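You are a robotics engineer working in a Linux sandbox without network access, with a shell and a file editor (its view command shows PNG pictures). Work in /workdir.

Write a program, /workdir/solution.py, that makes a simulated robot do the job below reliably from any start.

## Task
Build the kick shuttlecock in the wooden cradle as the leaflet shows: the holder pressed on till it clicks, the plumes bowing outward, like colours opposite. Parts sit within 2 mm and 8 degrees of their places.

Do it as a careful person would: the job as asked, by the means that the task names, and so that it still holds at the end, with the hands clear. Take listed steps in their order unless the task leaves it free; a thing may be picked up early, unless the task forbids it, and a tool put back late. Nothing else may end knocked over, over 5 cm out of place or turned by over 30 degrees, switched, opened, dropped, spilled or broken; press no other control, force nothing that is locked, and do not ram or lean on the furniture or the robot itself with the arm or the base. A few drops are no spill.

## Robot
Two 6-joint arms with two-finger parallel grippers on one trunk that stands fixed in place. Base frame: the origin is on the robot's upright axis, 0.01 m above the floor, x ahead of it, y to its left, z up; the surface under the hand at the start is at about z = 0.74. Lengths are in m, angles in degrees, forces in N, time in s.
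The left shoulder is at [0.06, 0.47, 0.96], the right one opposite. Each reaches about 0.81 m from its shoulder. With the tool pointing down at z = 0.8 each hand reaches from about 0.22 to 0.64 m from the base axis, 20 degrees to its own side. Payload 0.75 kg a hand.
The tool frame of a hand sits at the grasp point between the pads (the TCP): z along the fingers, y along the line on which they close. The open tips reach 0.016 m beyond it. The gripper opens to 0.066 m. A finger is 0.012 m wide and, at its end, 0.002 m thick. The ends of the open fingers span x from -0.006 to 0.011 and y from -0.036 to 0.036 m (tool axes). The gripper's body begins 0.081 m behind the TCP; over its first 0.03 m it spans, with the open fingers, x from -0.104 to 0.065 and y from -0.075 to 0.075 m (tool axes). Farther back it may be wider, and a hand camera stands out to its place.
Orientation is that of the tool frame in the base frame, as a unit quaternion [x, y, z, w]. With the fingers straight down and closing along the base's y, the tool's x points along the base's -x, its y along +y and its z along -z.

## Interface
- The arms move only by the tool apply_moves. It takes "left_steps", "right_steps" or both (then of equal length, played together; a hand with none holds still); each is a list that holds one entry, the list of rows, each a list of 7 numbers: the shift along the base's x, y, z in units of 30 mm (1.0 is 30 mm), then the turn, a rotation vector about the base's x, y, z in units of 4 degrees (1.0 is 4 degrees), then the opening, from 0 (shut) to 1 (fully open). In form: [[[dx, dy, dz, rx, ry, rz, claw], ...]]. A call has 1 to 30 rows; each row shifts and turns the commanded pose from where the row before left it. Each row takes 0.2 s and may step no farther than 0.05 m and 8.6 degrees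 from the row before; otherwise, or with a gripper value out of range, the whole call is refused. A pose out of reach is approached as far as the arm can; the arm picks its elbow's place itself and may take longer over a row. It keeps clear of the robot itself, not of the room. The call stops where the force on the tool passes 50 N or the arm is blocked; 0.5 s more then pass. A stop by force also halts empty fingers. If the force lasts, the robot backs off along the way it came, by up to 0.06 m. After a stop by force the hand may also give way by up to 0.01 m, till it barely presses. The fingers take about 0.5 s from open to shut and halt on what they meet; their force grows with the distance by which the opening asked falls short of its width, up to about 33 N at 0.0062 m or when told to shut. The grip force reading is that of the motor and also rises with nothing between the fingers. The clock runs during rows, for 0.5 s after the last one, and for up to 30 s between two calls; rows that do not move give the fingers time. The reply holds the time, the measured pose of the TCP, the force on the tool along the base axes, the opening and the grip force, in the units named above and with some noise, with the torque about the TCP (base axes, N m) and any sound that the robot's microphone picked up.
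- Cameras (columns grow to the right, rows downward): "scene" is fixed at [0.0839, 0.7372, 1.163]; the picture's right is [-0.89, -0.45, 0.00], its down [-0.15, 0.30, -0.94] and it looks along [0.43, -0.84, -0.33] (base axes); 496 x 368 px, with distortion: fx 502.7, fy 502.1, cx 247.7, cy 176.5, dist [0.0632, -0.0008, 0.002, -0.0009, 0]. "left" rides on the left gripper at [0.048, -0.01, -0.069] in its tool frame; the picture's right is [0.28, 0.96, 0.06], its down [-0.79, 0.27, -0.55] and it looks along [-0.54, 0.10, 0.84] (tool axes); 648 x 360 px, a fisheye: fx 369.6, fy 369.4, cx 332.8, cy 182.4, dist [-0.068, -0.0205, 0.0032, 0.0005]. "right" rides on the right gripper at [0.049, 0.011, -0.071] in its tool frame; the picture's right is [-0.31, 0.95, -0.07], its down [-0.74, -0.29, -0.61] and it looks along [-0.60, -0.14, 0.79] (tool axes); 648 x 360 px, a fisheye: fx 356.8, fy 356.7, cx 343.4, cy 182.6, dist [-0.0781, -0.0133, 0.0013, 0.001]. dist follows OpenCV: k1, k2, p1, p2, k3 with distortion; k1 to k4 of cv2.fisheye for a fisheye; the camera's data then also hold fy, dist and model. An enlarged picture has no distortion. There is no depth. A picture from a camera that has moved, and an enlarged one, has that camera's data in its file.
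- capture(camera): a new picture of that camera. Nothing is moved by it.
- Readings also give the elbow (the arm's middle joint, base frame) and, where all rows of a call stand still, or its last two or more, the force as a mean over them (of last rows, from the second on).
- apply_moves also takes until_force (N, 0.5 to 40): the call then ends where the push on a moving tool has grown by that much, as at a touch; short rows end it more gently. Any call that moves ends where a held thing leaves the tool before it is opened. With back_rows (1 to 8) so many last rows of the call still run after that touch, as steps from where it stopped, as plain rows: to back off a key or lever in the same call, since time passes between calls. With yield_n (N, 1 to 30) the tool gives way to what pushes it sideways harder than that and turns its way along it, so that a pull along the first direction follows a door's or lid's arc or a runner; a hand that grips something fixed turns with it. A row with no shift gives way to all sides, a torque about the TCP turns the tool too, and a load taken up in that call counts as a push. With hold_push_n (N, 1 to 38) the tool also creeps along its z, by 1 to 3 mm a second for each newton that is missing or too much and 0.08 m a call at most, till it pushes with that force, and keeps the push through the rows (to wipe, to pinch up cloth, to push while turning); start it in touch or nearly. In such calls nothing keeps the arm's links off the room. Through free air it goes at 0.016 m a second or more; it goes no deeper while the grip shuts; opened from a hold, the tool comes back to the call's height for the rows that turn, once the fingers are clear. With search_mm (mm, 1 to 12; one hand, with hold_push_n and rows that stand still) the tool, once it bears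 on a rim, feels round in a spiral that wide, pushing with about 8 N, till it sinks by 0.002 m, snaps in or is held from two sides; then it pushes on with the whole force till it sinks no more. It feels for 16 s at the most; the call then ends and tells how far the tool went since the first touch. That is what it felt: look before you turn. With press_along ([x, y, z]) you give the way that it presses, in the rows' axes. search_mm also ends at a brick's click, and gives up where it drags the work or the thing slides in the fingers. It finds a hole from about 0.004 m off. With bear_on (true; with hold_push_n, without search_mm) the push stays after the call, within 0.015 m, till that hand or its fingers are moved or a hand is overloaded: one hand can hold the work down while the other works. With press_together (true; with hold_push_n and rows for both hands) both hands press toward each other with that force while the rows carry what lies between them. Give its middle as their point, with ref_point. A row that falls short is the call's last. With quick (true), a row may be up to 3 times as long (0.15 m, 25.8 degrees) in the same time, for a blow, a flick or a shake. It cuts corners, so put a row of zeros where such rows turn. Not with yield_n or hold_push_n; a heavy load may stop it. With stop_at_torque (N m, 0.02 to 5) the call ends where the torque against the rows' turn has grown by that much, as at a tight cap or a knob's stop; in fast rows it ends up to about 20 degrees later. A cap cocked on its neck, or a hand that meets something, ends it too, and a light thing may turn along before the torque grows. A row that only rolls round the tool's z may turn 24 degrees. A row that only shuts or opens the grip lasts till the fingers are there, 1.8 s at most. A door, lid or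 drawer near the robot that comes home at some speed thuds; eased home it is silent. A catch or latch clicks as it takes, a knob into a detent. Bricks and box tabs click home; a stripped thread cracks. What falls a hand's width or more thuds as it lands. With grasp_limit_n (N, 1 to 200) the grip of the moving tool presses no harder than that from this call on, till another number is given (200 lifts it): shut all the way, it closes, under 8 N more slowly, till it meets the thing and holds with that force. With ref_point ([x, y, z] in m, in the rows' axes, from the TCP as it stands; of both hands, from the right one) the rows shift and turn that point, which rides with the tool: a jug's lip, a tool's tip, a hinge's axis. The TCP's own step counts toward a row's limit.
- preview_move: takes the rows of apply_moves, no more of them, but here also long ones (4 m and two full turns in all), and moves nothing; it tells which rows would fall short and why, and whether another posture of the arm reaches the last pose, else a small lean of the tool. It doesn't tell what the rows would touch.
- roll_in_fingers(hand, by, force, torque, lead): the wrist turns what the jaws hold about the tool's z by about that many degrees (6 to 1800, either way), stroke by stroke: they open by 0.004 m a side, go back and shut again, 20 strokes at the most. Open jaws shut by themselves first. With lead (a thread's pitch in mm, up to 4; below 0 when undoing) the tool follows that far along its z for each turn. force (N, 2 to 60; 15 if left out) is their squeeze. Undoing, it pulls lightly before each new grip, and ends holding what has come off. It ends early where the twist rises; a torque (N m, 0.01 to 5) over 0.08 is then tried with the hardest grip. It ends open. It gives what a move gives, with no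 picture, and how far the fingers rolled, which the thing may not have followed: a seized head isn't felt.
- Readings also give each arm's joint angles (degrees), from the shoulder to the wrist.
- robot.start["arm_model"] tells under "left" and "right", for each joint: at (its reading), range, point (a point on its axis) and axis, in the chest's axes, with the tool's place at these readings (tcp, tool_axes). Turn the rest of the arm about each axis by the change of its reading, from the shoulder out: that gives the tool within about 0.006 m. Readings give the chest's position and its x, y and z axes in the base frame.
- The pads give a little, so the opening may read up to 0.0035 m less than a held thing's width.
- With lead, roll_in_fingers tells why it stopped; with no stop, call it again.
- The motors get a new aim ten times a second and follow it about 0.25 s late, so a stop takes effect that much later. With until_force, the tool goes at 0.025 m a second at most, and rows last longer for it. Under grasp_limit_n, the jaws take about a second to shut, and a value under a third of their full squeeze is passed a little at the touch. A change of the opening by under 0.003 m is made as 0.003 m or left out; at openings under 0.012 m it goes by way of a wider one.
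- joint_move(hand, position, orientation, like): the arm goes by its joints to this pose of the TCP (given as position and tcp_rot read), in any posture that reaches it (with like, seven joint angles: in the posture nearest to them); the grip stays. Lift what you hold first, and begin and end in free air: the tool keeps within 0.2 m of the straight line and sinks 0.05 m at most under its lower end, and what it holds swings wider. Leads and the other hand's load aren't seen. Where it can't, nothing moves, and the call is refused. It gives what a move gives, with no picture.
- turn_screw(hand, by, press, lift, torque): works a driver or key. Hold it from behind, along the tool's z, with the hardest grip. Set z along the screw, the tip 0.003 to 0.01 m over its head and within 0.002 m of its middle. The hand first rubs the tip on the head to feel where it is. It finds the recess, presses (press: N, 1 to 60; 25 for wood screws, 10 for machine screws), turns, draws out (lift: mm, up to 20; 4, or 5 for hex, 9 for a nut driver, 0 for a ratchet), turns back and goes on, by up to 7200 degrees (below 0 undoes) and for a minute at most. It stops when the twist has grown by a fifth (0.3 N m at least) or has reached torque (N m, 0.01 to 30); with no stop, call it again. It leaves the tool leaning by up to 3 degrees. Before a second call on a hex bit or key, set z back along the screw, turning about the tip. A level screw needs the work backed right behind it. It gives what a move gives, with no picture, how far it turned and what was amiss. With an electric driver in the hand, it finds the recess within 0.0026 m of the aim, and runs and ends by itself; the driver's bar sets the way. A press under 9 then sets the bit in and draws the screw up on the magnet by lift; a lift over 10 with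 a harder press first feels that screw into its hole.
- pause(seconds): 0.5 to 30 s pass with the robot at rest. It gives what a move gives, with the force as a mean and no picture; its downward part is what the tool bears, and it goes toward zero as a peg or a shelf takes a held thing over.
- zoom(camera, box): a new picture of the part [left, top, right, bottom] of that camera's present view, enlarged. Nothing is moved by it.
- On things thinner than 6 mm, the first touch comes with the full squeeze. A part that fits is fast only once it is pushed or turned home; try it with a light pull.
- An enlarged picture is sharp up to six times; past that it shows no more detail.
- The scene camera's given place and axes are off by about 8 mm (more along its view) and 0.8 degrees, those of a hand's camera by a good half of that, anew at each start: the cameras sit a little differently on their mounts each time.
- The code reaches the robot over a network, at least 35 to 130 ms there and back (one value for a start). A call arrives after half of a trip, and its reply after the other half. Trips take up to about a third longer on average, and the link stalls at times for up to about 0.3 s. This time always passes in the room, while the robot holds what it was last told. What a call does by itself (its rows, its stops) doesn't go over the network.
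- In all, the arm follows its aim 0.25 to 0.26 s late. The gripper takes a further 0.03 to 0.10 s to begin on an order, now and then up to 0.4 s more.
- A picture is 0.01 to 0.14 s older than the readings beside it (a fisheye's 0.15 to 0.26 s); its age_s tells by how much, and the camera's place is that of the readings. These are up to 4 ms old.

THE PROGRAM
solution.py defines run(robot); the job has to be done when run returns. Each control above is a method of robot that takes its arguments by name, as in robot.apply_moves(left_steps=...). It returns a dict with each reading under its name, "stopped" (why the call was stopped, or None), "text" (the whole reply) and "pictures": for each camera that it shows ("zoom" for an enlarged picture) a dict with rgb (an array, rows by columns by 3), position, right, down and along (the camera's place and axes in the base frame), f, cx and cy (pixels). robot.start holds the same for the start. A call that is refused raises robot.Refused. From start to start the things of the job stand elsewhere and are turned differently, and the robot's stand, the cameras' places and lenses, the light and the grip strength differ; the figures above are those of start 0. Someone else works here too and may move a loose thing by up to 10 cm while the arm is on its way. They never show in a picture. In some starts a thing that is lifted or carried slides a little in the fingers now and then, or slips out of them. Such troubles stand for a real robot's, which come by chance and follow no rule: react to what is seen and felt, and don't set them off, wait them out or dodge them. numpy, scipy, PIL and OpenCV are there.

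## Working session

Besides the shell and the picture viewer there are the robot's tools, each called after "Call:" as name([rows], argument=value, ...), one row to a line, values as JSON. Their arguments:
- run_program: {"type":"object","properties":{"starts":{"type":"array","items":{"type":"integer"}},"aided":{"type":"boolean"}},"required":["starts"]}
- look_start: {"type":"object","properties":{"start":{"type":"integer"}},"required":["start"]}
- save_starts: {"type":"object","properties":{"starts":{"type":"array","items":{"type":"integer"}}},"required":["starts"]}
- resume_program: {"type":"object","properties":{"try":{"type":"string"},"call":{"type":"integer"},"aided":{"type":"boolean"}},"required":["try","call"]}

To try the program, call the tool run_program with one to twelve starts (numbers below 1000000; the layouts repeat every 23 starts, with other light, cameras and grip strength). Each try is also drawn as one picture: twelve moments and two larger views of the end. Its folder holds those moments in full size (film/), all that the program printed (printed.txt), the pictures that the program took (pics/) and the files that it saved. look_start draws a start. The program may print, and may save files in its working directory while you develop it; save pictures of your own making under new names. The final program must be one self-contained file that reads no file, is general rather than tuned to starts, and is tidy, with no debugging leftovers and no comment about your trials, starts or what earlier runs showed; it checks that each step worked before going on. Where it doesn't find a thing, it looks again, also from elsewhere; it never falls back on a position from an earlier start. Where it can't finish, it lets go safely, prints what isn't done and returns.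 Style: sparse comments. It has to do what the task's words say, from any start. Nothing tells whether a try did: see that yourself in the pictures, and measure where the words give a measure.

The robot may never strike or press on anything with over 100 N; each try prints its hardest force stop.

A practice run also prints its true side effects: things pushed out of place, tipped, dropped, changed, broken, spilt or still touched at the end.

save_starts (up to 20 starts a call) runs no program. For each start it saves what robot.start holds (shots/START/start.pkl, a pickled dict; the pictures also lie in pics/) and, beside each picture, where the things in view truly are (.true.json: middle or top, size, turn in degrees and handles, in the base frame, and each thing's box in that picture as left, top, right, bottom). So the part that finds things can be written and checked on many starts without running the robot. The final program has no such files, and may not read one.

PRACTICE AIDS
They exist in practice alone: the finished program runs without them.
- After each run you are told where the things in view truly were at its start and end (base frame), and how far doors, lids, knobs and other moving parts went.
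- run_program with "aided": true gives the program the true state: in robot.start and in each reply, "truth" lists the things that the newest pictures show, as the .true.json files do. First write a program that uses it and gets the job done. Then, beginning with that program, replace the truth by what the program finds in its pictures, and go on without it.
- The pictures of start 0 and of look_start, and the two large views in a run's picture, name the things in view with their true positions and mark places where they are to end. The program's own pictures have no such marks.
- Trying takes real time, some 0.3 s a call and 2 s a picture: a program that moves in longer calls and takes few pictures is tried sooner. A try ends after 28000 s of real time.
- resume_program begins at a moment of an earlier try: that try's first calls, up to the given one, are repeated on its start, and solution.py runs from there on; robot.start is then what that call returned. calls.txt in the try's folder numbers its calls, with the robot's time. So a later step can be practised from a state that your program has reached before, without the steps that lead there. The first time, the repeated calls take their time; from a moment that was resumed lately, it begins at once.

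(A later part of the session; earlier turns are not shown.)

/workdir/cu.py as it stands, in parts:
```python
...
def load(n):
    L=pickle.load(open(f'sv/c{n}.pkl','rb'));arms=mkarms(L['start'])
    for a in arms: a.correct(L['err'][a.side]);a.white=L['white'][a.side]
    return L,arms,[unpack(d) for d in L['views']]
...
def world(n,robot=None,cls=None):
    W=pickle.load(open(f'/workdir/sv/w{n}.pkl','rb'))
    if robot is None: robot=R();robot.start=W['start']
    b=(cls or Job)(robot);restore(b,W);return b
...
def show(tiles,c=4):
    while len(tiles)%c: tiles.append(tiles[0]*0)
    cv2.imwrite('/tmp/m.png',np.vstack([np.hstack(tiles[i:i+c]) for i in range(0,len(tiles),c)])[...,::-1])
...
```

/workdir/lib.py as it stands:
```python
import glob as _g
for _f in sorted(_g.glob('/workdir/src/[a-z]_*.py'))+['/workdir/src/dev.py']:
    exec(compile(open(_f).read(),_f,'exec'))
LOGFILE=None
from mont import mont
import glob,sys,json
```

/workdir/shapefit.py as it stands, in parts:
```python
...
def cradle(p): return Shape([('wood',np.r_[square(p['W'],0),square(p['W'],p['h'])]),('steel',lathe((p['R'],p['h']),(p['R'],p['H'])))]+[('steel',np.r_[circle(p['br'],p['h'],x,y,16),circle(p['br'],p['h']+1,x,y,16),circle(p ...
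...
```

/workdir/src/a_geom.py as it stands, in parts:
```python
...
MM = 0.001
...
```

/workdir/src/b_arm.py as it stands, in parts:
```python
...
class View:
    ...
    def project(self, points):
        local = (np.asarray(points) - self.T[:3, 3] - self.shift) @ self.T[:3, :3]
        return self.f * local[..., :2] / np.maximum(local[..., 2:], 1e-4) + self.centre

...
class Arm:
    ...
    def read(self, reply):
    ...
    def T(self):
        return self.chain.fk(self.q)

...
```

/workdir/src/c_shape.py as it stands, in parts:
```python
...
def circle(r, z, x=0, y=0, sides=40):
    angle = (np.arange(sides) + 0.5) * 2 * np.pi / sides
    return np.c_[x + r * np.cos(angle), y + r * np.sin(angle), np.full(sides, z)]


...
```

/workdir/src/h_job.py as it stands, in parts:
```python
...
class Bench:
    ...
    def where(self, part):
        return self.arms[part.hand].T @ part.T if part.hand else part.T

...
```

Call:
run_program(starts=[50,56,59,60,61,62,63,64,65,210])

```text
start 50: the program ran to its end; ended at 1176 s after 623 calls; force stops 0; side effects: none; picture: runs/050_start50/film.png
truly, at the start (base frame, m): rubber foot middle [0.452, 0.09, 0.767], turned 102.0 degrees; steel washer middle [0.515, -0.004, 0.773], turned 50.0 degrees; red disc middle [0.586, -0.026, 0.774], turned -86.0 degrees; yellow disc middle [0.444, 0.015, 0.774], turned 61.0 degrees; pink plume middle [0.324, -0.008, 0.758], turned -44.0 degrees; green plume middle [0.346, 0.175, 0.758], turned -16.0 degrees; pink plume middle [0.496, -0.02, 0.763], turned 16.0 degrees; green plume middle [0.587, -0.042, 0.763], turned 32.0 degrees; feather holder middle [0.374, 0.053, 0.767], turned 7.0 degrees; tension disc middle [0.486, 0.195, 0.773], turned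 41.0 degrees; tension disc middle [0.533, 0.236, 0.773], turned 41.0 degrees; feather block middle [0.409, -0.21, 0.784], turned -117.0 degrees; tension buffer middle [0.53, 0.143, 0.767], turned 41.0 degrees; brass pillar middle [0.578, 0.184, 0.777], turned 41.0 degrees; parts board middle [0.557, 0.16, 0.766], turned -139.0 degrees; thread guide middle [0.578, 0.088, 0.791], turned 41.0 degrees
truly, at the end (base frame, m): rubber foot middle [0.408, -0.062, 0.779], turned 40.0 degrees; steel washer middle [0.407, -0.062, 0.777], turned 2.0 degrees; red disc middle [0.407, -0.062, 0.78], turned -28.0 degrees; yellow disc middle [0.407, -0.062, 0.783], turned 118.0 degrees; pink plume middle [0.412, -0.03, 0.86], turned 75.0 degrees; green plume middle [0.439, -0.071, 0.86], turned -15.0 degrees; pink plume middle [0.403, -0.094, 0.86], turned -105.0 degrees; green plume middle [0.378, -0.049, 0.86], turned 165.0 degrees; feather holder middle [0.408, -0.062, 0.797], turned 75.0 degrees; folded red t-shirt middle [0.411, -0.474, 0.784], turned -103.0 degrees; folded red t-shirt middle [0.415, -0.471, 0.764], turned -105.0 degrees; feather block middle [0.409, -0.21, 0.784], turned -117.0 degrees; tension disc middle [0.533, 0.236, 0.773], turned 41.0 degrees
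The shuttlecock is built.

start 56: the program ran to its end; ended at 2447 s after 1147 calls; force stops 0; side effects: kick feather on the floor; stitcher board was pushed out of place; picture: runs/050_start56/film.png
truly, at the start (base frame, m): rubber foot middle [0.322, 0.13, 0.766], turned -163.0 degrees; steel washer middle [0.515, 0.136, 0.772], turned -93.0 degrees; red disc middle [0.443, 0.122, 0.772], turned 104.0 degrees; yellow disc middle [0.587, 0.15, 0.772], turned 108.0 degrees; pink plume middle [0.308, 0.005, 0.756], turned -168.0 degrees; green plume middle [0.576, -0.025, 0.756], turned 90.0 degrees; pink plume middle [0.511, -0.174, 0.756], turned -105.0 degrees; green plume middle [0.535, 0.002, 0.758], turned 77.0 degrees; feather holder middle [0.404, -0.044, 0.766], turned -122.0 degrees; tension disc middle [0.501, 0.229, 0.773], turned 99.0 degrees; tension disc middle [0.49, 0.295, 0.773], turned 99.0 degrees; peg board middle [0.521, 0.136, 0.765], turned -79.0 degrees; feather block middle [0.546, -0.109, 0.764], turned -81.0 degrees; tension buffer middle [0.573, 0.241, 0.767], turned 99.0 degrees; brass pillar middle [0.562, 0.307, 0.776], turned 99.0 degrees; parts board middle [0.572, 0.275, 0.766], turned -81.0 degrees
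truly, at the end (base frame, m): rubber foot middle [0.478, 0.002, 0.778], turned 120.0 degrees; steel washer middle [0.478, 0.002, 0.776], turned -141.0 degrees; red disc middle [0.478, 0.002, 0.778], turned 146.0 degrees; yellow disc middle [0.478, 0.002, 0.781], turned 60.0 degrees; pink plume middle [0.484, -0.029, 0.857], turned -79.0 degrees; green plume middle [0.393, -0.289, 0.007], turned -31.0 degrees; pink plume middle [0.474, 0.034, 0.858], turned 101.0 degrees; green plume middle [0.509, 0.008, 0.857], turned 11.0 degrees; feather holder middle [0.478, 0.002, 0.796], turned -79.0 degrees; tension disc middle [0.436, 0.3, 0.773], turned 94.0 degrees; brass pillar middle [0.508, 0.304, 0.776], turned 94.0 degrees; tension disc middle [0.44, 0.234, 0.773], turned 94.0 degrees; brass thumb nut middle [0.586, 0.307, 0.769], turned 94.0 degrees; parts board middle [0.515, 0.272, 0.766], turned -86.0 degrees; thread guide middle [0.59, 0.244, 0.792], turned 94.0 degrees; tension buffer middle [0.512, 0.238, 0.767], turned 94.0 degrees
Trouble: the green plume is not to be seen
Trouble: the green plume is not to be seen
Trouble: the green plume is not to be seen
Trouble: the green plume is not to be seen
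Trouble: the green plume is not to be seen
Trouble: the green plume is not to be seen
Trouble: the green plume is not to be seen
Trouble: the green plume is not to be seen
Trouble: the green plume is not to be seen
Trouble: the green plume is not to be seen
Not done: green plume

start 59: the program ran to its end; ended at 2309 s after 1054 calls; force stops 0; side effects: kick feather on the floor; picture: runs/050_start59/film.png
truly, at the start (base frame, m): rubber foot middle [0.648, 0.093, 0.761], turned 148.0 degrees; steel washer middle [0.493, 0.182, 0.767], turned -63.0 degrees; red disc middle [0.424, 0.171, 0.767], turned -73.0 degrees; yellow disc middle [0.562, 0.193, 0.767], turned -95.0 degrees; pink plume middle [0.324, -0.094, 0.751], turned 159.0 degrees; green plume middle [0.493, -0.117, 0.751], turned 54.0 degrees; pink plume middle [0.394, 0.048, 0.763], turned -82.0 degrees; green plume middle [0.55, 0.038, 0.761], turned 39.0 degrees; feather holder middle [0.289, 0.122, 0.761], turned 97.0 degrees; tension disc middle [0.531, 0.291, 0.769], turned 99.0 degrees; feather block middle [0.488, -0.076, 0.759], turned -89.0 degrees; peg board middle [0.499, 0.183, 0.76], turned -81.0 degrees; tension disc middle [0.521, 0.356, 0.769], turned 99.0 degrees; tension buffer middle [0.602, 0.302, 0.762], turned 99.0 degrees; brass pillar middle [0.592, 0.367, 0.772], turned 99.0 degrees; parts board middle [0.602, 0.335, 0.761], turned -81.0 degrees
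truly, at the end (base frame, m): rubber foot middle [0.476, 0.04, 0.772], turned 178.0 degrees; steel washer middle [0.476, 0.04, 0.77], turned -61.0 degrees; red disc middle [0.476, 0.04, 0.773], turned -132.0 degrees; yellow disc middle [0.476, 0.04, 0.775], turned -110.0 degrees; pink plume middle [0.48, 0.01, 0.848], turned -90.0 degrees; green plume middle [0.267, -0.461, 0.014], turned -79.0 degrees; pink plume middle [0.472, 0.07, 0.848], turned 90.0 degrees; green plume middle [0.506, 0.043, 0.848], turned 0.0 degrees; feather holder middle [0.476, 0.04, 0.789], turned -180.0 degrees; tension disc middle [0.521, 0.356, 0.769], turned 99.0 degrees; folded red t-shirt middle [0.584, -0.359, 0.779], turned -88.0 degrees; brass pillar middle [0.592, 0.367, 0.772], turned 99.0 degrees; tension disc middle [0.531, 0.291, 0.769], turned 99.0 degrees; folded red t-shirt middle [0.587, -0.355, 0.758], turned -90.0 degrees; parts board middle [0.602, 0.335, 0.761], turned -81.0 degrees; tension buffer middle [0.602, 0.302, 0.762], turned 99.0 degrees
Trouble: the right arm was stopped: stopped in row 5 (right hand): the held thing left the tool; the commanded pose is now the measured one
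Trouble: the green plume is not to be seen
Trouble: the green plume is not to be seen
Trouble: the green plume is not to be seen
Trouble: the green plume is not to be seen
Trouble: the green plume is not to be seen
Trouble: the green plume is not to be seen
Trouble: the green plume is not to be seen
Trouble: the green plume is not to be seen
Trouble: the green plume is not to be seen
Not done: green plume

start 60: the program ran to its end; ended at 1258 s after 642 calls; force stops 0; side effects: none; picture: runs/050_start60/film.png
truly, at the start (base frame, m): rubber foot middle [0.362, 0.102, 0.769], turned -118.0 degrees; steel washer middle [0.542, 0.052, 0.775], turned -82.0 degrees; red disc middle [0.47, 0.059, 0.776], turned 93.0 degrees; yellow disc middle [0.613, 0.042, 0.776], turned 73.0 degrees; pink plume middle [0.647, -0.213, 0.761], turned 115.0 degrees; green plume middle [0.423, -0.074, 0.761], turned -36.0 degrees; pink plume middle [0.434, -0.25, 0.761], turned 53.0 degrees; green plume middle [0.656, -0.102, 0.761], turned 91.0 degrees; feather holder middle [0.284, -0.216, 0.769], turned -138.0 degrees; spool seat middle [0.554, 0.627, 0.761], turned 45.0 degrees; thread spool middle [0.631, 0.722, 0.782], turned 86.0 degrees; feather block middle [0.501, -0.21, 0.767], turned -94.0 degrees; orange wheel middle [0.641, 0.867, 0.775], turned -94.0 degrees; folded red t-shirt middle [0.558, -0.485, 0.787], turned -93.0 degrees
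truly, at the end (base frame, m): rubber foot middle [0.484, -0.08, 0.781], turned -162.0 degrees; steel washer middle [0.484, -0.08, 0.779], turned -155.0 degrees; red disc middle [0.484, -0.08, 0.781], turned 124.0 degrees; yellow disc middle [0.484, -0.08, 0.784], turned 63.0 degrees; pink plume middle [0.484, -0.111, 0.859], turned -94.0 degrees; green plume middle [0.515, -0.086, 0.859], turned -4.0 degrees; pink plume middle [0.482, -0.049, 0.859], turned 86.0 degrees; green plume middle [0.453, -0.081, 0.859], turned 176.0 degrees; feather holder middle [0.484, -0.08, 0.798], turned -4.0 degrees; folded red t-shirt middle [0.558, -0.485, 0.787], turned -93.0 degrees; folded red t-shirt middle [0.561, -0.481, 0.766], turned -95.0 degrees; spool seat middle [0.554, 0.627, 0.761], turned 45.0 degrees; tension disc middle [0.556, 0.241, 0.777], turned 70.0 degrees
The shuttlecock is built.

start 61: the program ran to its end; ended at 1263 s after 686 calls; force stops 0; side effects: none; picture: runs/050_start61/film.png
truly, at the start (base frame, m): rubber foot middle [0.322, -0.198, 0.764], turned 1.0 degrees; steel washer middle [0.483, -0.12, 0.771], turned 88.0 degrees; red disc middle [0.557, -0.106, 0.771], turned 92.0 degrees; yellow disc middle [0.408, -0.135, 0.771], turned -94.0 degrees; pink plume middle [0.39, 0.005, 0.755], turned 94.0 degrees; green plume middle [0.313, -0.33, 0.755], turned -49.0 degrees; pink plume middle [0.588, -0.199, 0.755], turned -140.0 degrees; green plume middle [0.589, -0.407, 0.755], turned -101.0 degrees; feather holder middle [0.532, -0.052, 0.764], turned -162.0 degrees; feather block middle [0.492, -0.312, 0.762], turned -78.0 degrees; tension disc middle [0.554, 0.034, 0.771], turned 70.0 degrees; peg board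 middle [0.489, -0.119, 0.763], turned -79.0 degrees; tension disc middle [0.576, 0.095, 0.771], turned 70.0 degrees; tension buffer middle [0.621, 0.009, 0.765], turned 70.0 degrees; brass pillar middle [0.644, 0.071, 0.773], turned 70.0 degrees; parts board middle [0.637, 0.038, 0.763], turned -110.0 degrees
truly, at the end (base frame, m): rubber foot middle [0.464, -0.224, 0.777], turned -14.0 degrees; red disc middle [0.464, -0.224, 0.777], turned 152.0 degrees; yellow disc middle [0.464, -0.224, 0.78], turned -131.0 degrees; pink plume middle [0.459, -0.257, 0.859], turned -93.0 degrees; green plume middle [0.431, -0.221, 0.859], turned 177.0 degrees; pink plume middle [0.467, -0.191, 0.859], turned 87.0 degrees; green plume middle [0.497, -0.226, 0.859], turned -3.0 degrees; feather holder middle [0.464, -0.224, 0.795], turned 87.0 degrees; thread spool middle [0.525, 0.597, 0.777], turned 41.0 degrees; feather block middle [0.492, -0.312, 0.762], turned -78.0 degrees; folded red t-shirt middle [0.562, -0.626, 0.781], turned -89.0 degrees; spool seat middle [0.571, 0.507, 0.756], turned 66.0 degrees; folded red t-shirt middle [0.565, -0.622, 0.761], turned -92.0 degrees
The shuttlecock is built.

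start 62: the program ran to its end; ended at 1542 s after 773 calls; force stops 0; side effects: none; picture: runs/050_start62/film.png
truly, at the start (base frame, m): rubber foot middle [0.443, -0.315, 0.769], turned -172.0 degrees; steel washer middle [0.481, 0.028, 0.775], turned -85.0 degrees; red disc middle [0.551, 0.01, 0.775], turned 96.0 degrees; yellow disc middle [0.411, 0.045, 0.775], turned 72.0 degrees; pink plume middle [0.28, -0.23, 0.76], turned 14.0 degrees; green plume middle [0.63, -0.278, 0.76], turned -73.0 degrees; pink plume middle [0.552, -0.128, 0.76], turned 158.0 degrees; green plume middle [0.415, -0.104, 0.76], turned -57.0 degrees; feather holder middle [0.305, -0.039, 0.769], turned 40.0 degrees; peg board middle [0.487, 0.026, 0.768], turned -104.0 degrees; tension disc middle [0.595, 0.104, 0.774], turned 69.0 degrees; feather block middle [0.474, -0.248, 0.767], turned -94.0 degrees; tension disc middle [0.616, 0.16, 0.774], turned 69.0 degrees; tension buffer middle [0.655, 0.081, 0.77], turned 69.0 degrees; parts board middle [0.67, 0.107, 0.767], turned -111.0 degrees; brass pillar middle [0.677, 0.136, 0.778], turned 69.0 degrees
truly, at the end (base frame, m): rubber foot middle [0.464, -0.135, 0.781], turned -171.0 degrees; steel washer middle [0.464, -0.135, 0.779], turned -143.0 degrees; red disc middle [0.464, -0.135, 0.781], turned 144.0 degrees; yellow disc middle [0.463, -0.135, 0.784], turned 28.0 degrees; pink plume middle [0.467, -0.104, 0.859], turned 82.0 degrees; green plume middle [0.434, -0.133, 0.86], turned 177.0 degrees; pink plume middle [0.463, -0.167, 0.859], turned -98.0 degrees; green plume middle [0.494, -0.143, 0.859], turned -8.0 degrees; feather holder middle [0.464, -0.135, 0.798], turned -8.0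 degrees; folded red t-shirt middle [0.5, -0.547, 0.787], turned -98.0 degrees; folded red t-shirt middle [0.504, -0.543, 0.766], turned -101.0 degrees; feather block middle [0.468, -0.245, 0.767], turned -93.0 degrees
Trouble: the green plume does not go in
The shuttlecock is built.

start 63: the program ran to its end; ended at 1928 s after 939 calls; force stops 0; side effects: none; picture: runs/050_start63/film.png
truly, at the start (base frame, m): rubber foot middle [0.47, 0.096, 0.773], turned -154.0 degrees; steel washer middle [0.445, -0.044, 0.779], turned 97.0 degrees; red disc middle [0.519, -0.051, 0.78], turned 79.0 degrees; yellow disc middle [0.371, -0.037, 0.78], turned 98.0 degrees; pink plume middle [0.348, -0.24, 0.771], turned -24.0 degrees; green plume middle [0.611, -0.098, 0.765], turned 170.0 degrees; pink plume middle [0.435, -0.165, 0.766], turned 12.0 degrees; green plume middle [0.632, -0.288, 0.765], turned 158.0 degrees; feather holder middle [0.417, -0.098, 0.773], turned 35.0 degrees; peg board middle [0.452, -0.044, 0.772], turned -95.0 degrees; feather block middle [0.434, -0.278, 0.771], turned -90.0 degrees; tension disc middle [0.562, 0.055, 0.779], turned 71.0 degrees; tension disc middle [0.582, 0.112, 0.779], turned 71.0 degrees; tension buffer middle [0.624, 0.034, 0.773], turned 71.0 degrees; brass pillar middle [0.644, 0.09, 0.783], turned 71.0 degrees; parts board middle [0.639, 0.06, 0.772], turned -109.0 degrees
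truly, at the end (base frame, m): rubber foot middle [0.492, -0.153, 0.786], turned 113.0 degrees; steel washer middle [0.492, -0.152, 0.784], turned 102.0 degrees; red disc middle [0.492, -0.152, 0.786], turned 39.0 degrees; yellow disc middle [0.491, -0.152, 0.789], turned -33.0 degrees; pink plume middle [0.482, -0.184, 0.867], turned -101.0 degrees; green plume middle [0.46, -0.143, 0.867], turned 169.0 degrees; pink plume middle [0.498, -0.121, 0.867], turned 79.0 degrees; green plume middle [0.524, -0.155, 0.867], turned -11.0 degrees; feather holder middle [0.492, -0.153, 0.804], turned -11.0 degrees; folded red t-shirt middle [0.515, -0.564, 0.791], turned -100.0 degrees; folded red t-shirt middle [0.518, -0.561, 0.77], turned -103.0 degrees; feather block middle [0.435, -0.278, 0.771], turned -90.0 degrees
Trouble: the yellow disc is not in its place
Trouble: the pink plume is not where it was expected
Trouble: the pink plume is not where it was expected
Trouble: the green plume is not where it was expected
The shuttlecock is built.

start 64: the program ran to its end; ended at 1339 s after 750 calls; force stops 0; side effects: none; picture: runs/050_start64/film.png
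truly, at the start (base frame, m): rubber foot middle [0.35, 0.349, 0.755], turned -147.0 degrees; steel washer middle [0.43, 0.289, 0.76], turned 102.0 degrees; red disc middle [0.365, 0.282, 0.76], turned -61.0 degrees; yellow disc middle [0.497, 0.297, 0.76], turned 87.0 degrees; pink plume middle [0.508, 0.162, 0.745], turned 158.0 degrees; green plume middle [0.64, 0.126, 0.747], turned 142.0 degrees; pink plume middle [0.381, -0.042, 0.747], turned 76.0 degrees; green plume middle [0.393, 0.086, 0.747], turned 76.0 degrees; feather holder middle [0.259, 0.066, 0.754], turned 86.0 degrees; feather block middle [0.47, 0.03, 0.753], turned -83.0 degrees; tension disc middle [0.472, 0.398, 0.764], turned 96.0 degrees; peg board middle [0.436, 0.29, 0.754], turned -84.0 degrees; tension disc middle [0.466, 0.466, 0.764], turned 96.0 degrees; tension buffer middle [0.547, 0.405, 0.757], turned 96.0 degrees; brass pillar middle [0.54, 0.474, 0.766], turned 96.0 degrees; parts board middle [0.549, 0.44, 0.756], turned -84.0 degrees
truly, at the end (base frame, m): rubber foot middle [0.445, 0.142, 0.766], turned 124.0 degrees; steel washer middle [0.445, 0.142, 0.764], turned 131.0 degrees; red disc middle [0.445, 0.142, 0.766], turned -60.0 degrees; yellow disc middle [0.445, 0.142, 0.768], turned 89.0 degrees; pink plume middle [0.446, 0.112, 0.838], turned -82.0 degrees; green plume middle [0.473, 0.149, 0.838], turned 8.0 degrees; pink plume middle [0.443, 0.17, 0.838], turned 98.0 degrees; green plume middle [0.416, 0.141, 0.838], turned -172.0 degrees; feather holder middle [0.445, 0.142, 0.782], turned 98.0 degrees; tension disc middle [0.466, 0.466, 0.764], turned 96.0 degrees; tension disc middle [0.472, 0.398, 0.764], turned 96.0 degrees; brass pillar middle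 [0.54, 0.474, 0.766], turned 96.0 degrees; tension buffer middle [0.547, 0.405, 0.757], turned 96.0 degrees; parts board middle [0.549, 0.44, 0.756], turned -84.0 degrees; thread guide middle [0.628, 0.413, 0.783], turned 96.0 degrees; peg board middle [0.437, 0.29, 0.754], turned -84.0 degrees
The shuttlecock is built.

start 65: the program ran to its end; ended at 1282 s after 722 calls; force stops 0; side effects: none; picture: runs/050_start65/film.png
truly, at the start (base frame, m): rubber foot middle [0.547, -0.073, 0.769], turned -28.0 degrees; steel washer middle [0.464, 0.004, 0.775], turned 86.0 degrees; red disc middle [0.535, -0.001, 0.776], turned -108.0 degrees; yellow disc middle [0.395, 0.007, 0.776], turned -101.0 degrees; pink plume middle [0.299, -0.028, 0.761], turned -11.0 degrees; green plume middle [0.414, -0.181, 0.761], turned 72.0 degrees; pink plume middle [0.636, -0.15, 0.761], turned -76.0 degrees; green plume middle [0.449, -0.053, 0.77], turned -139.0 degrees; feather holder middle [0.395, -0.059, 0.769], turned -167.0 degrees; tension disc middle [0.521, 0.145, 0.775], turned 98.0 degrees; tension disc middle [0.529, 0.086, 0.775], turned 98.0 degrees; peg board middle [0.471, 0.003, 0.768], turned -93.0 degrees; brass pillar middle [0.586, 0.155, 0.78], turned 98.0 degrees; tension buffer middle [0.594, 0.095, 0.77], turned 98.0 degrees; parts board middle [0.594, 0.126, 0.768], turned -82.0 degrees; thread guide middle [0.664, 0.105, 0.792], turned 98.0 degrees
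truly, at the end (base frame, m): rubber foot middle [0.457, -0.123, 0.781], turned 17.0 degrees; steel washer middle [0.458, -0.123, 0.779], turned 86.0 degrees; red disc middle [0.458, -0.123, 0.781], turned -64.0 degrees; yellow disc middle [0.458, -0.123, 0.784], turned -116.0 degrees; pink plume middle [0.46, -0.093, 0.857], turned 86.0 degrees; green plume middle [0.427, -0.122, 0.857], turned 176.0 degrees; pink plume middle [0.452, -0.154, 0.857], turned -94.0 degrees; green plume middle [0.488, -0.122, 0.857], turned -4.0 degrees; feather holder middle [0.457, -0.123, 0.798], turned 86.0 degrees; folded red t-shirt middle [0.535, -0.528, 0.787], turned -92.0 degrees; folded red t-shirt middle [0.538, -0.524, 0.767], turned -95.0 degrees; spool seat middle [0.605, 0.581, 0.762], turned 138.0 degrees; feather block middle [0.513, -0.245, 0.767], turned -92.0 degrees
The shuttlecock is built.

start 210: the program ran to its end; ended at 1599 s after 782 calls; force stops 0; side effects: none; picture: runs/050_start210/film.png
truly, at the start (base frame, m): rubber foot middle [0.605, 0.056, 0.771], turned 151.0 degrees; steel washer middle [0.525, 0.198, 0.777], turned 40.0 degrees; red disc middle [0.584, 0.155, 0.778], turned -127.0 degrees; yellow disc middle [0.467, 0.243, 0.778], turned 36.0 degrees; pink plume middle [0.41, -0.059, 0.763], turned 68.0 degrees; green plume middle [0.655, -0.04, 0.763], turned -11.0 degrees; pink plume middle [0.307, 0.043, 0.763], turned 81.0 degrees; green plume middle [0.531, 0.031, 0.771], turned 43.0 degrees; feather holder middle [0.314, -0.025, 0.771], turned -96.0 degrees; peg board middle [0.53, 0.195, 0.77], turned -127.0 degrees; feather block middle [0.477, -0.024, 0.769], turned -103.0 degrees; tension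 disc middle [0.597, 0.294, 0.777], turned 60.0 degrees; tension buffer middle [0.655, 0.261, 0.772], turned 60.0 degrees; tension disc middle [0.627, 0.347, 0.777], turned 60.0 degrees; folded red t-shirt middle [0.502, -0.322, 0.789], turned -102.0 degrees; folded red t-shirt middle [0.506, -0.318, 0.768], turned -105.0 degrees
truly, at the end (base frame, m): rubber foot middle [0.493, 0.09, 0.783], turned -133.0 degrees; steel washer middle [0.493, 0.09, 0.781], turned 40.0 degrees; red disc middle [0.493, 0.09, 0.784], turned -141.0 degrees; yellow disc middle [0.493, 0.09, 0.787], turned -37.0 degrees; pink plume middle [0.484, 0.06, 0.863], turned -103.0 degrees; green plume middle [0.462, 0.099, 0.863], turned 167.0 degrees; pink plume middle [0.499, 0.122, 0.863], turned 77.0 degrees; green plume middle [0.523, 0.08, 0.863], turned -13.0 degrees; feather holder middle [0.493, 0.09, 0.801], turned -103.0 degrees; folded red t-shirt middle [0.502, -0.322, 0.789], turned -102.0 degrees; folded red t-shirt middle [0.506, -0.318, 0.768], turned -105.0 degrees; tension disc middle [0.627, 0.347, 0.777], turned 60.0 degrees; tension disc middle [0.597, 0.294, 0.777], turned 60.0 degrees
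The shuttlecock is built.
```

```bash
cd /workdir; cp -r src old/src_050; for s in 56 59; do echo "== $s"; grep "pick\|put down\|TROUBLE\|NOTE\|hemmed\|CHECKPOINT\|green plume \[\|glide off\|path" runs/050_start$s/log.txt | cut -c1-170 | head -52; done
```

```text
== 56
[247] green plume [0.85 0.8 ]
[312] CHECKPOINT 54 survey 1 of 26 views
[318] pick rubber foot left 0.387 0.017 [ 0.   -0.   18.81] [ 0.3   0.16 -0.94] [ 63.48  32.31 102.03 -31.51  48.32 104.99]
[345] CHECKPOINT 68 held rubber foot
[364]   path right 22 -1.829 [20. 20.]
[391] CHECKPOINT 98 done rubber foot
[492]   hemmed green plume 6.076 6.076
[499] pick green plume right 2.576 0.013 [ 1.83  0.   44.74] [ 0.59  0.19 -0.79] [ 45.68  56.42  61.88 -34.48  34.02  49.07]
[521] put down green plume 0.153 [ 0.32 -0.56 -0.77  0.34 -0.22  0.79] 0.008 0.107
[522]   path right 15 -0.0 [19.91 20.  ]
[529]   NOTE 281.3 None thud
[610] green plume [0.84 0.3  0.28 0.27 0.16 0.16 0.15 0.11 0.11 0.06 0.03]
[624] CHECKPOINT 176 survey 2 of 26 views
[626] pick steel washer left 0.76 0.038 [0.   0.   1.02] [ 0.34 -0.01 -0.94] [ 42.56  45.14  76.5  -22.79  43.4   47.22]
[649] CHECKPOINT 194 held steel washer
[677] CHECKPOINT 214 done steel washer
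[679] pick red disc left 0.678 0.046 [0.   0.   1.53] [-0.01 -0.34 -0.94] [ 37.78  39.54  87.57  19.18  43.22 -74.87]
[698] CHECKPOINT 232 held red disc
[736] CHECKPOINT 253 done red disc
[738] pick yellow disc left 1.076 0.046 [0.   0.   1.53] [ 0.34 -0.01 -0.94] [ 36.64  54.88  56.88 -18.45  51.57  36.76]
[759] CHECKPOINT 274 held yellow disc
[850] CHECKPOINT 337 done yellow disc
[852] pick feather holder right 0.547 0.034 [ 0.    0.   17.29] [ 0.5  -0.01 -0.87] [ 60.12  44.86  81.04 -39.23  47.83  86.74]
[870] CHECKPOINT 358 held feather holder
[905]   path left 13 -0.0 [20. 20.]
[1051]   NOTE 769.0 None snap
[1074] CHECKPOINT 416 done feather holder
[1075] pick pink plume left 0.712 0.013 [ 1.83  0.   44.74] [-0.4  -0.56 -0.73] [ 47.27  52.04  74.71  47.76  57.71 -35.04]
[1096] CHECKPOINT 434 held pink plume
[1113]   path right 14 -0.817 [20.   19.88]
[1151] CHECKPOINT 470 done pink plume
[1153] pick pink plume right 1.514 0.013 [ 1.83 -0.   44.74] [ 0.19  0.71 -0.68] [ 20.78  45.93  89.93  72.07  39.96 149.57]
[1158]   path right 11 -0.0 [20.   18.66]
[1180] CHECKPOINT 498 held pink plume
[1181]   path right 59 -0.0 [11.3 20. ]
[1213]   path left 19 -0.53 [20. 20.]
[1240] CHECKPOINT 531 done pink plume
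[1250] pick green plume right 5.762 0.013 [ 0.23  0.   29.49] [-0.03  0.6  -0.8 ] [ 33.41  59.87  54.16  38.7   55.06 128.28]
[1257]   path right 65 -0.235 [20.    3.39]
[1282]   path right 19 -0.0 [ 0.99 20.  ]
[1314] CHECKPOINT 583 held green plume
[1320]   path left 28 -2.062 [20.   16.52]
[1371]   path right 17 -0.0 [20. 20.]
[1497]   path right 20 -0.0 [20. 20.]
[1553] CHECKPOINT 665 done green plume
[1553] TROUBLE the green plume is not to be seen build>mount
[1635] green plume [0.21 0.17 0.17 0.15 0.1  0.09 0.05]
[1641] CHECKPOINT 723 survey 3 of 26 views
[1642] TROUBLE the green plume is not to be seen build>mount
[1714] green plume [0.26 0.19 0.1  0.1  0.08]
[1721] CHECKPOINT 775 survey 4 of 25 views
[1721] TROUBLE the green plume is not to be seen build>mount
== 59
[254] green plume [0.78 0.75 0.23]
[318] CHECKPOINT 54 survey 1 of 26 views
[323] pick rubber foot left 1.398 0.017 [ 0.    0.   17.81] [ 0.56 -0.31 -0.77] [32.93 61.13 52.54 -4.72 27.05  8.28]
[348] CHECKPOINT 67 held rubber foot
[369]   path right 11 -0.0 [20. 20.]
[403] CHECKPOINT 100 done rubber foot
[525]   hemmed green plume 6.111 6.111
[530] pick green plume left 2.611 0.013 [18.06  0.   89.51] [ 0.58 -0.24 -0.78] [  45.97   59.36   57.89  -28.3    30.22 -136.45]
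[564] put down green plume 0.062 [-0.32 -0.56 -0.77  0.36  0.3   0.77] 0.014 0.099
[565]   path left 14 -0.0 [20. 20.]
[657] green plume [0.78 0.68 0.37 0.24 0.18 0.07 0.07 0.06 0.05 0.05]
[666] CHECKPOINT 181 survey 2 of 26 views
[668] pick steel washer left 0.737 0.036 [-0.   -0.    0.96] [ 0.13 -0.12 -0.98] [ 32.33  40.87  83.93   3.96  45.87 -13.39]
[695] CHECKPOINT 200 held steel washer
[727] CHECKPOINT 222 done steel washer
[728] pick red disc left 0.675 0.044 [ 0.   -0.    1.44] [ 0.17  0.05 -0.98] [ 42.17  35.52  94.38 -10.76  45.88  66.23]
[748] CHECKPOINT 241 held red disc
[782] CHECKPOINT 264 done red disc
[784] pick yellow disc left 0.828 0.044 [ 0.   -0.    1.44] [ 0.15 -0.08 -0.98] [28.3  50.72 64.39  1.3  55.36 -0.7 ]
[800] CHECKPOINT 282 held yellow disc
[840] CHECKPOINT 313 done yellow disc
[843] pick feather holder left 0.42 0.033 [ 0.    0.   16.36] [-0.21 -0.27 -0.94] [  46.59   29.84  108.65   31.03   42.93 -103.89]
[864] CHECKPOINT 335 held feather holder
[939]   NOTE 707.5 None snap
[958] CHECKPOINT 367 done feather holder
[960] pick pink plume left 0.515 0.013 [ 1.73  0.   42.35] [ 0.57  0.09 -0.81] [ 60.51  43.83  87.   -47.    47.15 111.97]
[983] CHECKPOINT 387 held pink plume
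[1041] CHECKPOINT 418 done pink plume
[1047] pick pink plume right 2.983 0.013 [ 0.22  0.   27.91] [ 0.48 -0.21 -0.85] [ 65.96  36.87 102.24 -44.28  49.63  19.28]
[1047]   path left 18 -0.549 [16.92 20.  ]
[1110] CHECKPOINT 466 held pink plume
[1116]   path left 13 -0.0 [20. 20.]
[1193] CHECKPOINT 500 done pink plume
[1194] pick green plume left 3.288 0.013 [ 25.9    0.   102.99] [-0.11  0.7  -0.71] [ 47.66  46.58  89.58 -21.72  84.43 -64.38]
[1226] CHECKPOINT 522 held green plume
[1235]   path left 26 -0.0 [20.   15.17]
[1245]   path right 13 -0.0 [20. 20.]
[1258]   path right 11 -1.07 [20. 20.]
[1352] CHECKPOINT 558 done green plume
[1354] pick green plume right 3.357 0.013 [ 0.22  0.   27.91] [ 0.04  0.67 -0.74] [ 28.76  42.43  96.52  66.88  37.54 -20.71]
[1373]   path left 14 -0.0 [20.   18.02]
[1386]   path right 44 -0.0 [13.57 20.  ]
[1392]   NOTE 1127.8 stopped in row 5 (right hand): the held thing left the tool; the commanded pose is now the measured one thud, thud
[1392] TROUBLE the right arm was stopped: stopped in row 5 (right hand): the held thing left the tool; the commanded pose is now the measured one build>mount>regrasp>hand
[1484] green plume [0.28 0.26 0.24 0.23 0.17 0.16 0.11]
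[1493] CHECKPOINT 639 survey 3 of 26 views
[1493] TROUBLE the green plume is not to be seen build>mount
[1578] green plume [0.3  0.24 0.23 0.21 0.21 0.16 0.16 0.05]
[1586] CHECKPOINT 693 survey 4 of 26 views
[1586] TROUBLE the green plume is not to be seen build>mount
[1657] green plume [0.23 0.22 0.16 0.11 0.11 0.09]
[1663] CHECKPOINT 743 survey 5 of 24 views
```

View /workdir/runs/050_start56/film.png

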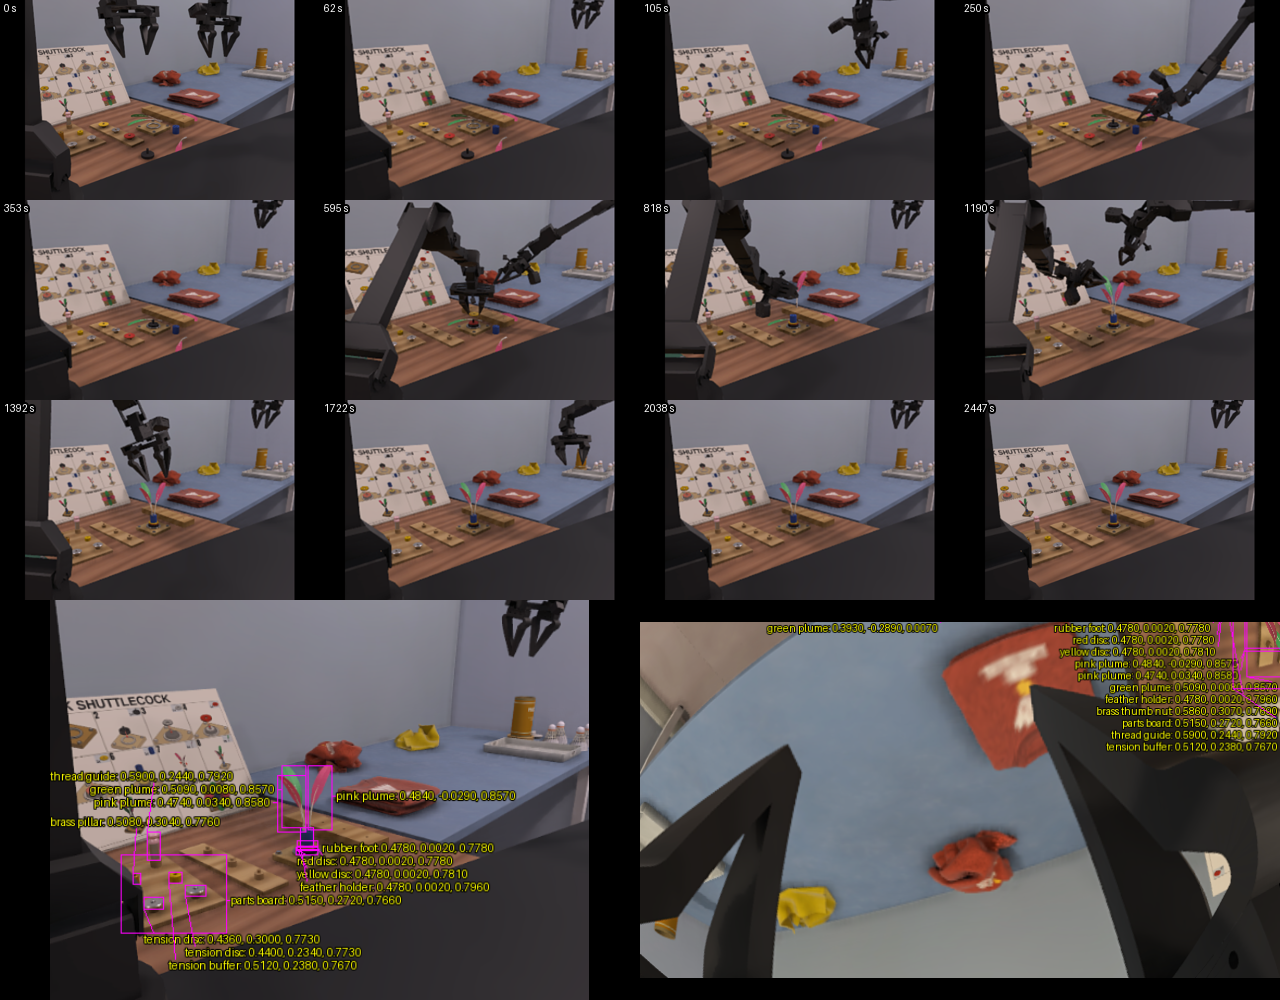

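```bash
cd /workdir; cat src/f_room.py; cat cu.py; cat mock.py; ls v | head -50 | tr '\n' ' '
```

```text
# ---------------------------------------------------------------- the room

CELL = 1.5 * MM
HEIGHTS = np.arange(0, 90, 2.5) * MM
SHADES = 72


def mismatch(views, images, z):
    """For each cell of the work area, how much the views disagree if it is at this height."""
    size = tuple(np.ceil((AREA[1] - AREA[0]) / CELL).astype(int))
    total, squares, count = np.zeros(size + (9,), np.float32), np.zeros(size, np.float32), np.zeros(size, np.float32)
    for view, image in zip(views, images):
        lens = np.array([[view.f, 0, view.centre[0]], [0, view.f, view.centre[1]], [0, 0, 1]])
        plane = np.c_[[0, CELL, 0], [CELL, 0, 0], np.r_[AREA[0], z] - view.T[:3, 3]]
        flat = cv2.warpPerspective(image, lens @ view.T[:3, :3].T @ plane, size[::-1], flags=cv2.INTER_LINEAR | cv2.WARP_INVERSE_MAP)
        seen = cv2.erode(np.uint8(flat[..., 3] == 255), None)
        x, y, w, h = cv2.boundingRect(seen)
        if min(w, h) > 2:
            part = np.s_[y:y + h, x:x + w]
            colour = flat[part][..., :3] / np.float32(SHADES)
            slope = np.dstack([cv2.Sobel(colour, -1, 1, 0), cv2.Sobel(colour, -1, 0, 1)])
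            slope /= np.sqrt(np.einsum('ijk,ijk->ij', slope, slope) + 0.05)[..., None]
            looks = np.dstack([slope, cv2.transform(colour, 4 * np.eye(3) - 1.1)]) * seen[part][..., None]
            total[part] += looks
            squares[part] += np.einsum('ijk,ijk->ij', looks, looks)
            count[part] += seen[part]
    common = np.einsum('ijk,ijk->ij', total, total) / np.maximum(count, 1)
    return np.where(count < 3, np.nan, np.sqrt(np.abs(squares - common) / np.maximum(count - 1, 1)))


def backdrop(view, table, parts):
    """A view's colours on a log scale, with a mask for what is near and neither a hand nor a part."""
    covered = np.zeros_like(view.clear)
    for part in parts:
        for corners in part.shape.pieces:
            outline = np.int32(view.project(apply(part.pose_in(view), part.scale * corners)).clip(-9999, 9999))
            cv2.fillConvexPoly(covered, cv2.convexHull(outline), 1)
    descent = cv2.resize(-view.ray(4 * np.transpose(np.indices(view.size // 4)))[..., 2], tuple(view.size))
    usable = view.clear * (1 - cv2.dilate(covered, None)) * (descent > (view.T[2, 3] - table) / 0.6)
    return np.dstack([cv2.convertScaleAbs(SHADES * np.log1p(20 * view.image)), 255 * usable])


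def smoothed(cost, caution):
    """Semi-global choice of a height for each cell; caution counts against height and against steps."""
    total, prior = np.zeros_like(cost), 1.8 * HEIGHTS + 0.05 * (HEIGHTS > 0)
    for axis in (0, 1):
        for way in (1, -1):
            run = np.zeros_like(cost.take(0, axis), float)
            for line, out in zip(np.moveaxis(cost, axis, 0)[::way], np.moveaxis(total, axis, 0)[::way]):
                run = run - run.min(1, keepdims=True)
                run = line / caution + prior + np.minimum(np.minimum(run, 1.2), ndimage.minimum_filter1d(run, 3) + 0.3)
                out += run
    return ndimage.grey_opening(ndimage.median_filter(HEIGHTS[total.argmin(2)], 3), 3)


def height_map(views, table, parts):
    """Heights over the table of all but the parts, by a plane sweep; large level tops need less evidence."""
    images = [backdrop(view, table, parts) for view in views]
    flat = mismatch(views, images, table)
    usual = np.nanmedian(flat)
    flat[np.isnan(flat)] = usual
    cost = np.zeros(flat.shape + HEIGHTS.shape, np.float16)
    for k, height in enumerate(HEIGHTS):
        layer = mismatch(views, images, table + height)
        cost[..., k] = np.minimum(np.where(np.isnan(layer), flat, layer) - usual, 0.2)
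    found, bold = smoothed(cost, 1), smoothed(cost, 1 / 3)
    found *= ndimage.binary_propagation(ndimage.binary_erosion(found, iterations=4), mask=found > 0)
    for height in HEIGHTS[HEIGHTS > 0.03]:
        tops = ndimage.label(ndimage.binary_opening(abs(bold - height) < 3 * MM, iterations=2))[0]
        found[(tops > 0) & (np.bincount(tops.ravel())[tops] > 600)] = height
    return found


def room_points(heights, table, marks):
    """Points on the tops and walls of a height map, and columns under the marks on tall things."""
    foot = ndimage.minimum_filter(heights, 3)
    levels = HEIGHTS[2:, None, None]
    k, i, j = np.nonzero((levels < heights + MM) & (levels > foot - MM))
    low = np.c_[AREA[0] + CELL * np.c_[i, j], table + levels.ravel()[k]]
    tall = marks[marks[:, 2] > table + 0.07]
    tall = tall[(norm(tall[:, None] - tall) < 0.04).sum(1) > 3]
    columns = [(x, y, z) for x, y, top in tall for z in np.arange(top + 0.02, table, -0.01)]
    return thinned(np.r_[low, np.reshape(columns, (-1, 3))], 2.5 * MM)
exec(open('lib.py').read())
class R: pass
def mkarms(start):
    r=R();r.start=start;arms=[Arm(r,s) for s in SIDES];arms[0].other,arms[1].other=arms[1],arms[0];return arms
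def load(n):
    L=pickle.load(open(f'sv/c{n}.pkl','rb'));arms=mkarms(L['start'])
    for a in arms: a.correct(L['err'][a.side]);a.white=L['white'][a.side]
    return L,arms,[unpack(d) for d in L['views']]
def upgrade(v,arms):
    v.shift=np.zeros(2);v.joints={s:np.radians([0,-10,90,0,90,0]) for s in SIDES};v.joints[v.side]=v.reading;v.gaps={s:OPEN for s in SIDES};v.locate(arms[SIDES.index(v.side)])
def close0():
    S,arms,_=load(0)
    C=[unpack(d) for d in pickle.load(open('runs/012_start0/log.pkl','rb'))['close']]
    for v in C: upgrade(v,arms)
    for i in range(15,45):
        v=C[i];v.joints['right']=C[i//3*3+2].reading;v.gaps['right']=v.toolgap;v.locate(arms[SIDES.index(v.side)])
    return arms,C,S
def world(n,robot=None,cls=None):
    W=pickle.load(open(f'/workdir/sv/w{n}.pkl','rb'))
    if robot is None: robot=R();robot.start=W['start']
    b=(cls or Job)(robot);restore(b,W);return b
def zooms(run): return sorted([f for f in glob.glob(f'runs/{run}/pics/*_zoom.png') if '/000_' not in f],key=lambda f:int(f.split('/')[-1].split('_')[0]))
def ckjob(run,n=None):
    f=f'runs/{run}/ck{n}.pkl' if n else sorted(glob.glob(f'runs/{run}/ck*.pkl'),key=lambda f:int(f.split('ck')[-1][:-4]))[-1]
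    return load_checkpoint(f,R())
def snapped(run,k,job=None):
    job=job or ckjob(run);S=pickle.load(open(f'runs/{run}/s{k:03d}.pkl','rb'));Z=zooms(run);V=[]
    for d in S['views']:
        v=View.__new__(View);v.__dict__.update(d);f=min(Z[d['number']:d['number']+2],key=lambda f:(lambda J:abs(J['f']-d['f'])+1000*norm(J['position']-(job.arms[d['side']].nominal.fk(d['joints'][d['side']])@job.arms[d['side']].given_mount)[:3,3]))(json.load(open(f[:-3]+'json'))));v.rgb=cv2.imread(f)[...,::-1].copy();V.append(v)
    for p,d in zip(job.parts,S['parts']): p.__dict__.update(d)
    for s,a in job.arms.items(): a.q,a.gap=V[-1].joints[s],V[-1].gaps[s]
    return job,V,S['before']
def picview(job,f,side,gap=None):
    J=json.load(open(f[:-3]+'json'));J['rgb']=cv2.imread(f)[...,::-1].copy();a=job.arms[side]
    a.q=a.nominal.ik(a.picture_pose(J)@inv(a.given_mount));a.q=a.nominal.refine(a.picture_pose(J)@inv(a.given_mount),a.q)
    if gap is not None: a.gap=gap
    return View(J,a,a.q)
def show(tiles,c=4):
    while len(tiles)%c: tiles.append(tiles[0]*0)
    cv2.imwrite('/tmp/m.png',np.vstack([np.hstack(tiles[i:i+c]) for i in range(0,len(tiles),c)])[...,::-1])
def moves(run):
    out=[]
    with open(f'runs/{run}/moves.pkl','rb') as f:
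        while True:
            try: out.append(pickle.load(f))
            except EOFError: return out
exec(open('cu.py').read())
LOGFILE=None
def play(self,poses,**k):
    self.command=poses[-1];a=self.nominal.ik(self.command);self.q=a+self.sag(a);self.gap=self.opening or getattr(self,"w",.012)-.01;self.w=self.opening or self.w
Arm.play=play
def follow(self,q): self.q=q;self.anchor(0)
Arm.swing=follow
def settle(self,goal,*a): self.q=self.chain.ik(goal);self.anchor(0)
Arm.settle=settle;Arm.glide=settle
class V:
    def __init__(s,arm): s.side=arm.side;s.T=arm.T@arm.mount;s.shift=np.zeros(3)
Arm.look=lambda s,p,r:V(s)
def fit(d,*a,**k):
    for b in d:b.match,b.seen=.85,300
snap=lambda *a:''
Bench.survey=lambda s:None
showing=lambda v,p:v
a.png b.png h0.png h1.png h10.png h12.png h13.png h14.png h15.png h16.png h17.png h18.png h19.png h2.png h3.png h4.png h5.png h6.png h7.png h8.png h9.png l1 l2 m.png o0.png o1.png o10.png o12.png o13.png o14.png o15.png o16.png o17.png o18.png o19.png o2.png o3.png o4.png o5.png o6.png o7.png o8.png o9.png 
```

```bash
cd /workdir && cat > t76.py <<'E'
exec(open('cu.py').read())
tiles=[]
for n in sys.argv[1:]:
    L,arms,V=load(n);b=world(n);c=4*MM
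    xs,ys=np.arange(0.8,0.08,-c),np.arange(0.75,-0.75,-c)
    P=np.stack([*np.meshgrid(xs,ys,indexing='ij'),np.full((len(xs),len(ys)),b.table)],-1)
    S=[]
    for v in V:
        uv=np.float32(v.project(P)); im=cv2.remap(v.rgb,uv,None,1)/v.white*200; ok=cv2.remap(v.clear,uv,None,0)>0
        S.append(np.where(ok[...,None],im,np.nan).astype(np.float32))
    im=np.uint8(np.nan_to_num(np.nanmedian(S,0)).clip(0,255)).copy()
    px=lambda p:(int((0.75-p[1])/c),int((0.8-p[0])/c))
    for m in b.marks:
        if abs(m[2]-b.table)<2*MM: cv2.circle(im,px(m),1,(0,255,0),-1)
    for x,y in ((0.2,-.5),(0.2,.5),(0.76,.5),(0.76,-.5),(0.35,.3),(0.35,-.3)): cv2.circle(im,px((x,y)),2,(255,255,0),-1)
    cv2.putText(im,f'{n} {b.cradle.T[0,3]:.2f} {b.cradle.T[1,3]:.2f}',(2,12),0,.4,(255,255,0));tiles.append(im)
show(tiles,4)
E
OMP_NUM_THREADS=1 python -W ignore t76.py 0 1 2 3 4 5 6 7 8 9 10 12 13 14 15 16 17 18 19
```

```text
(no output)
```

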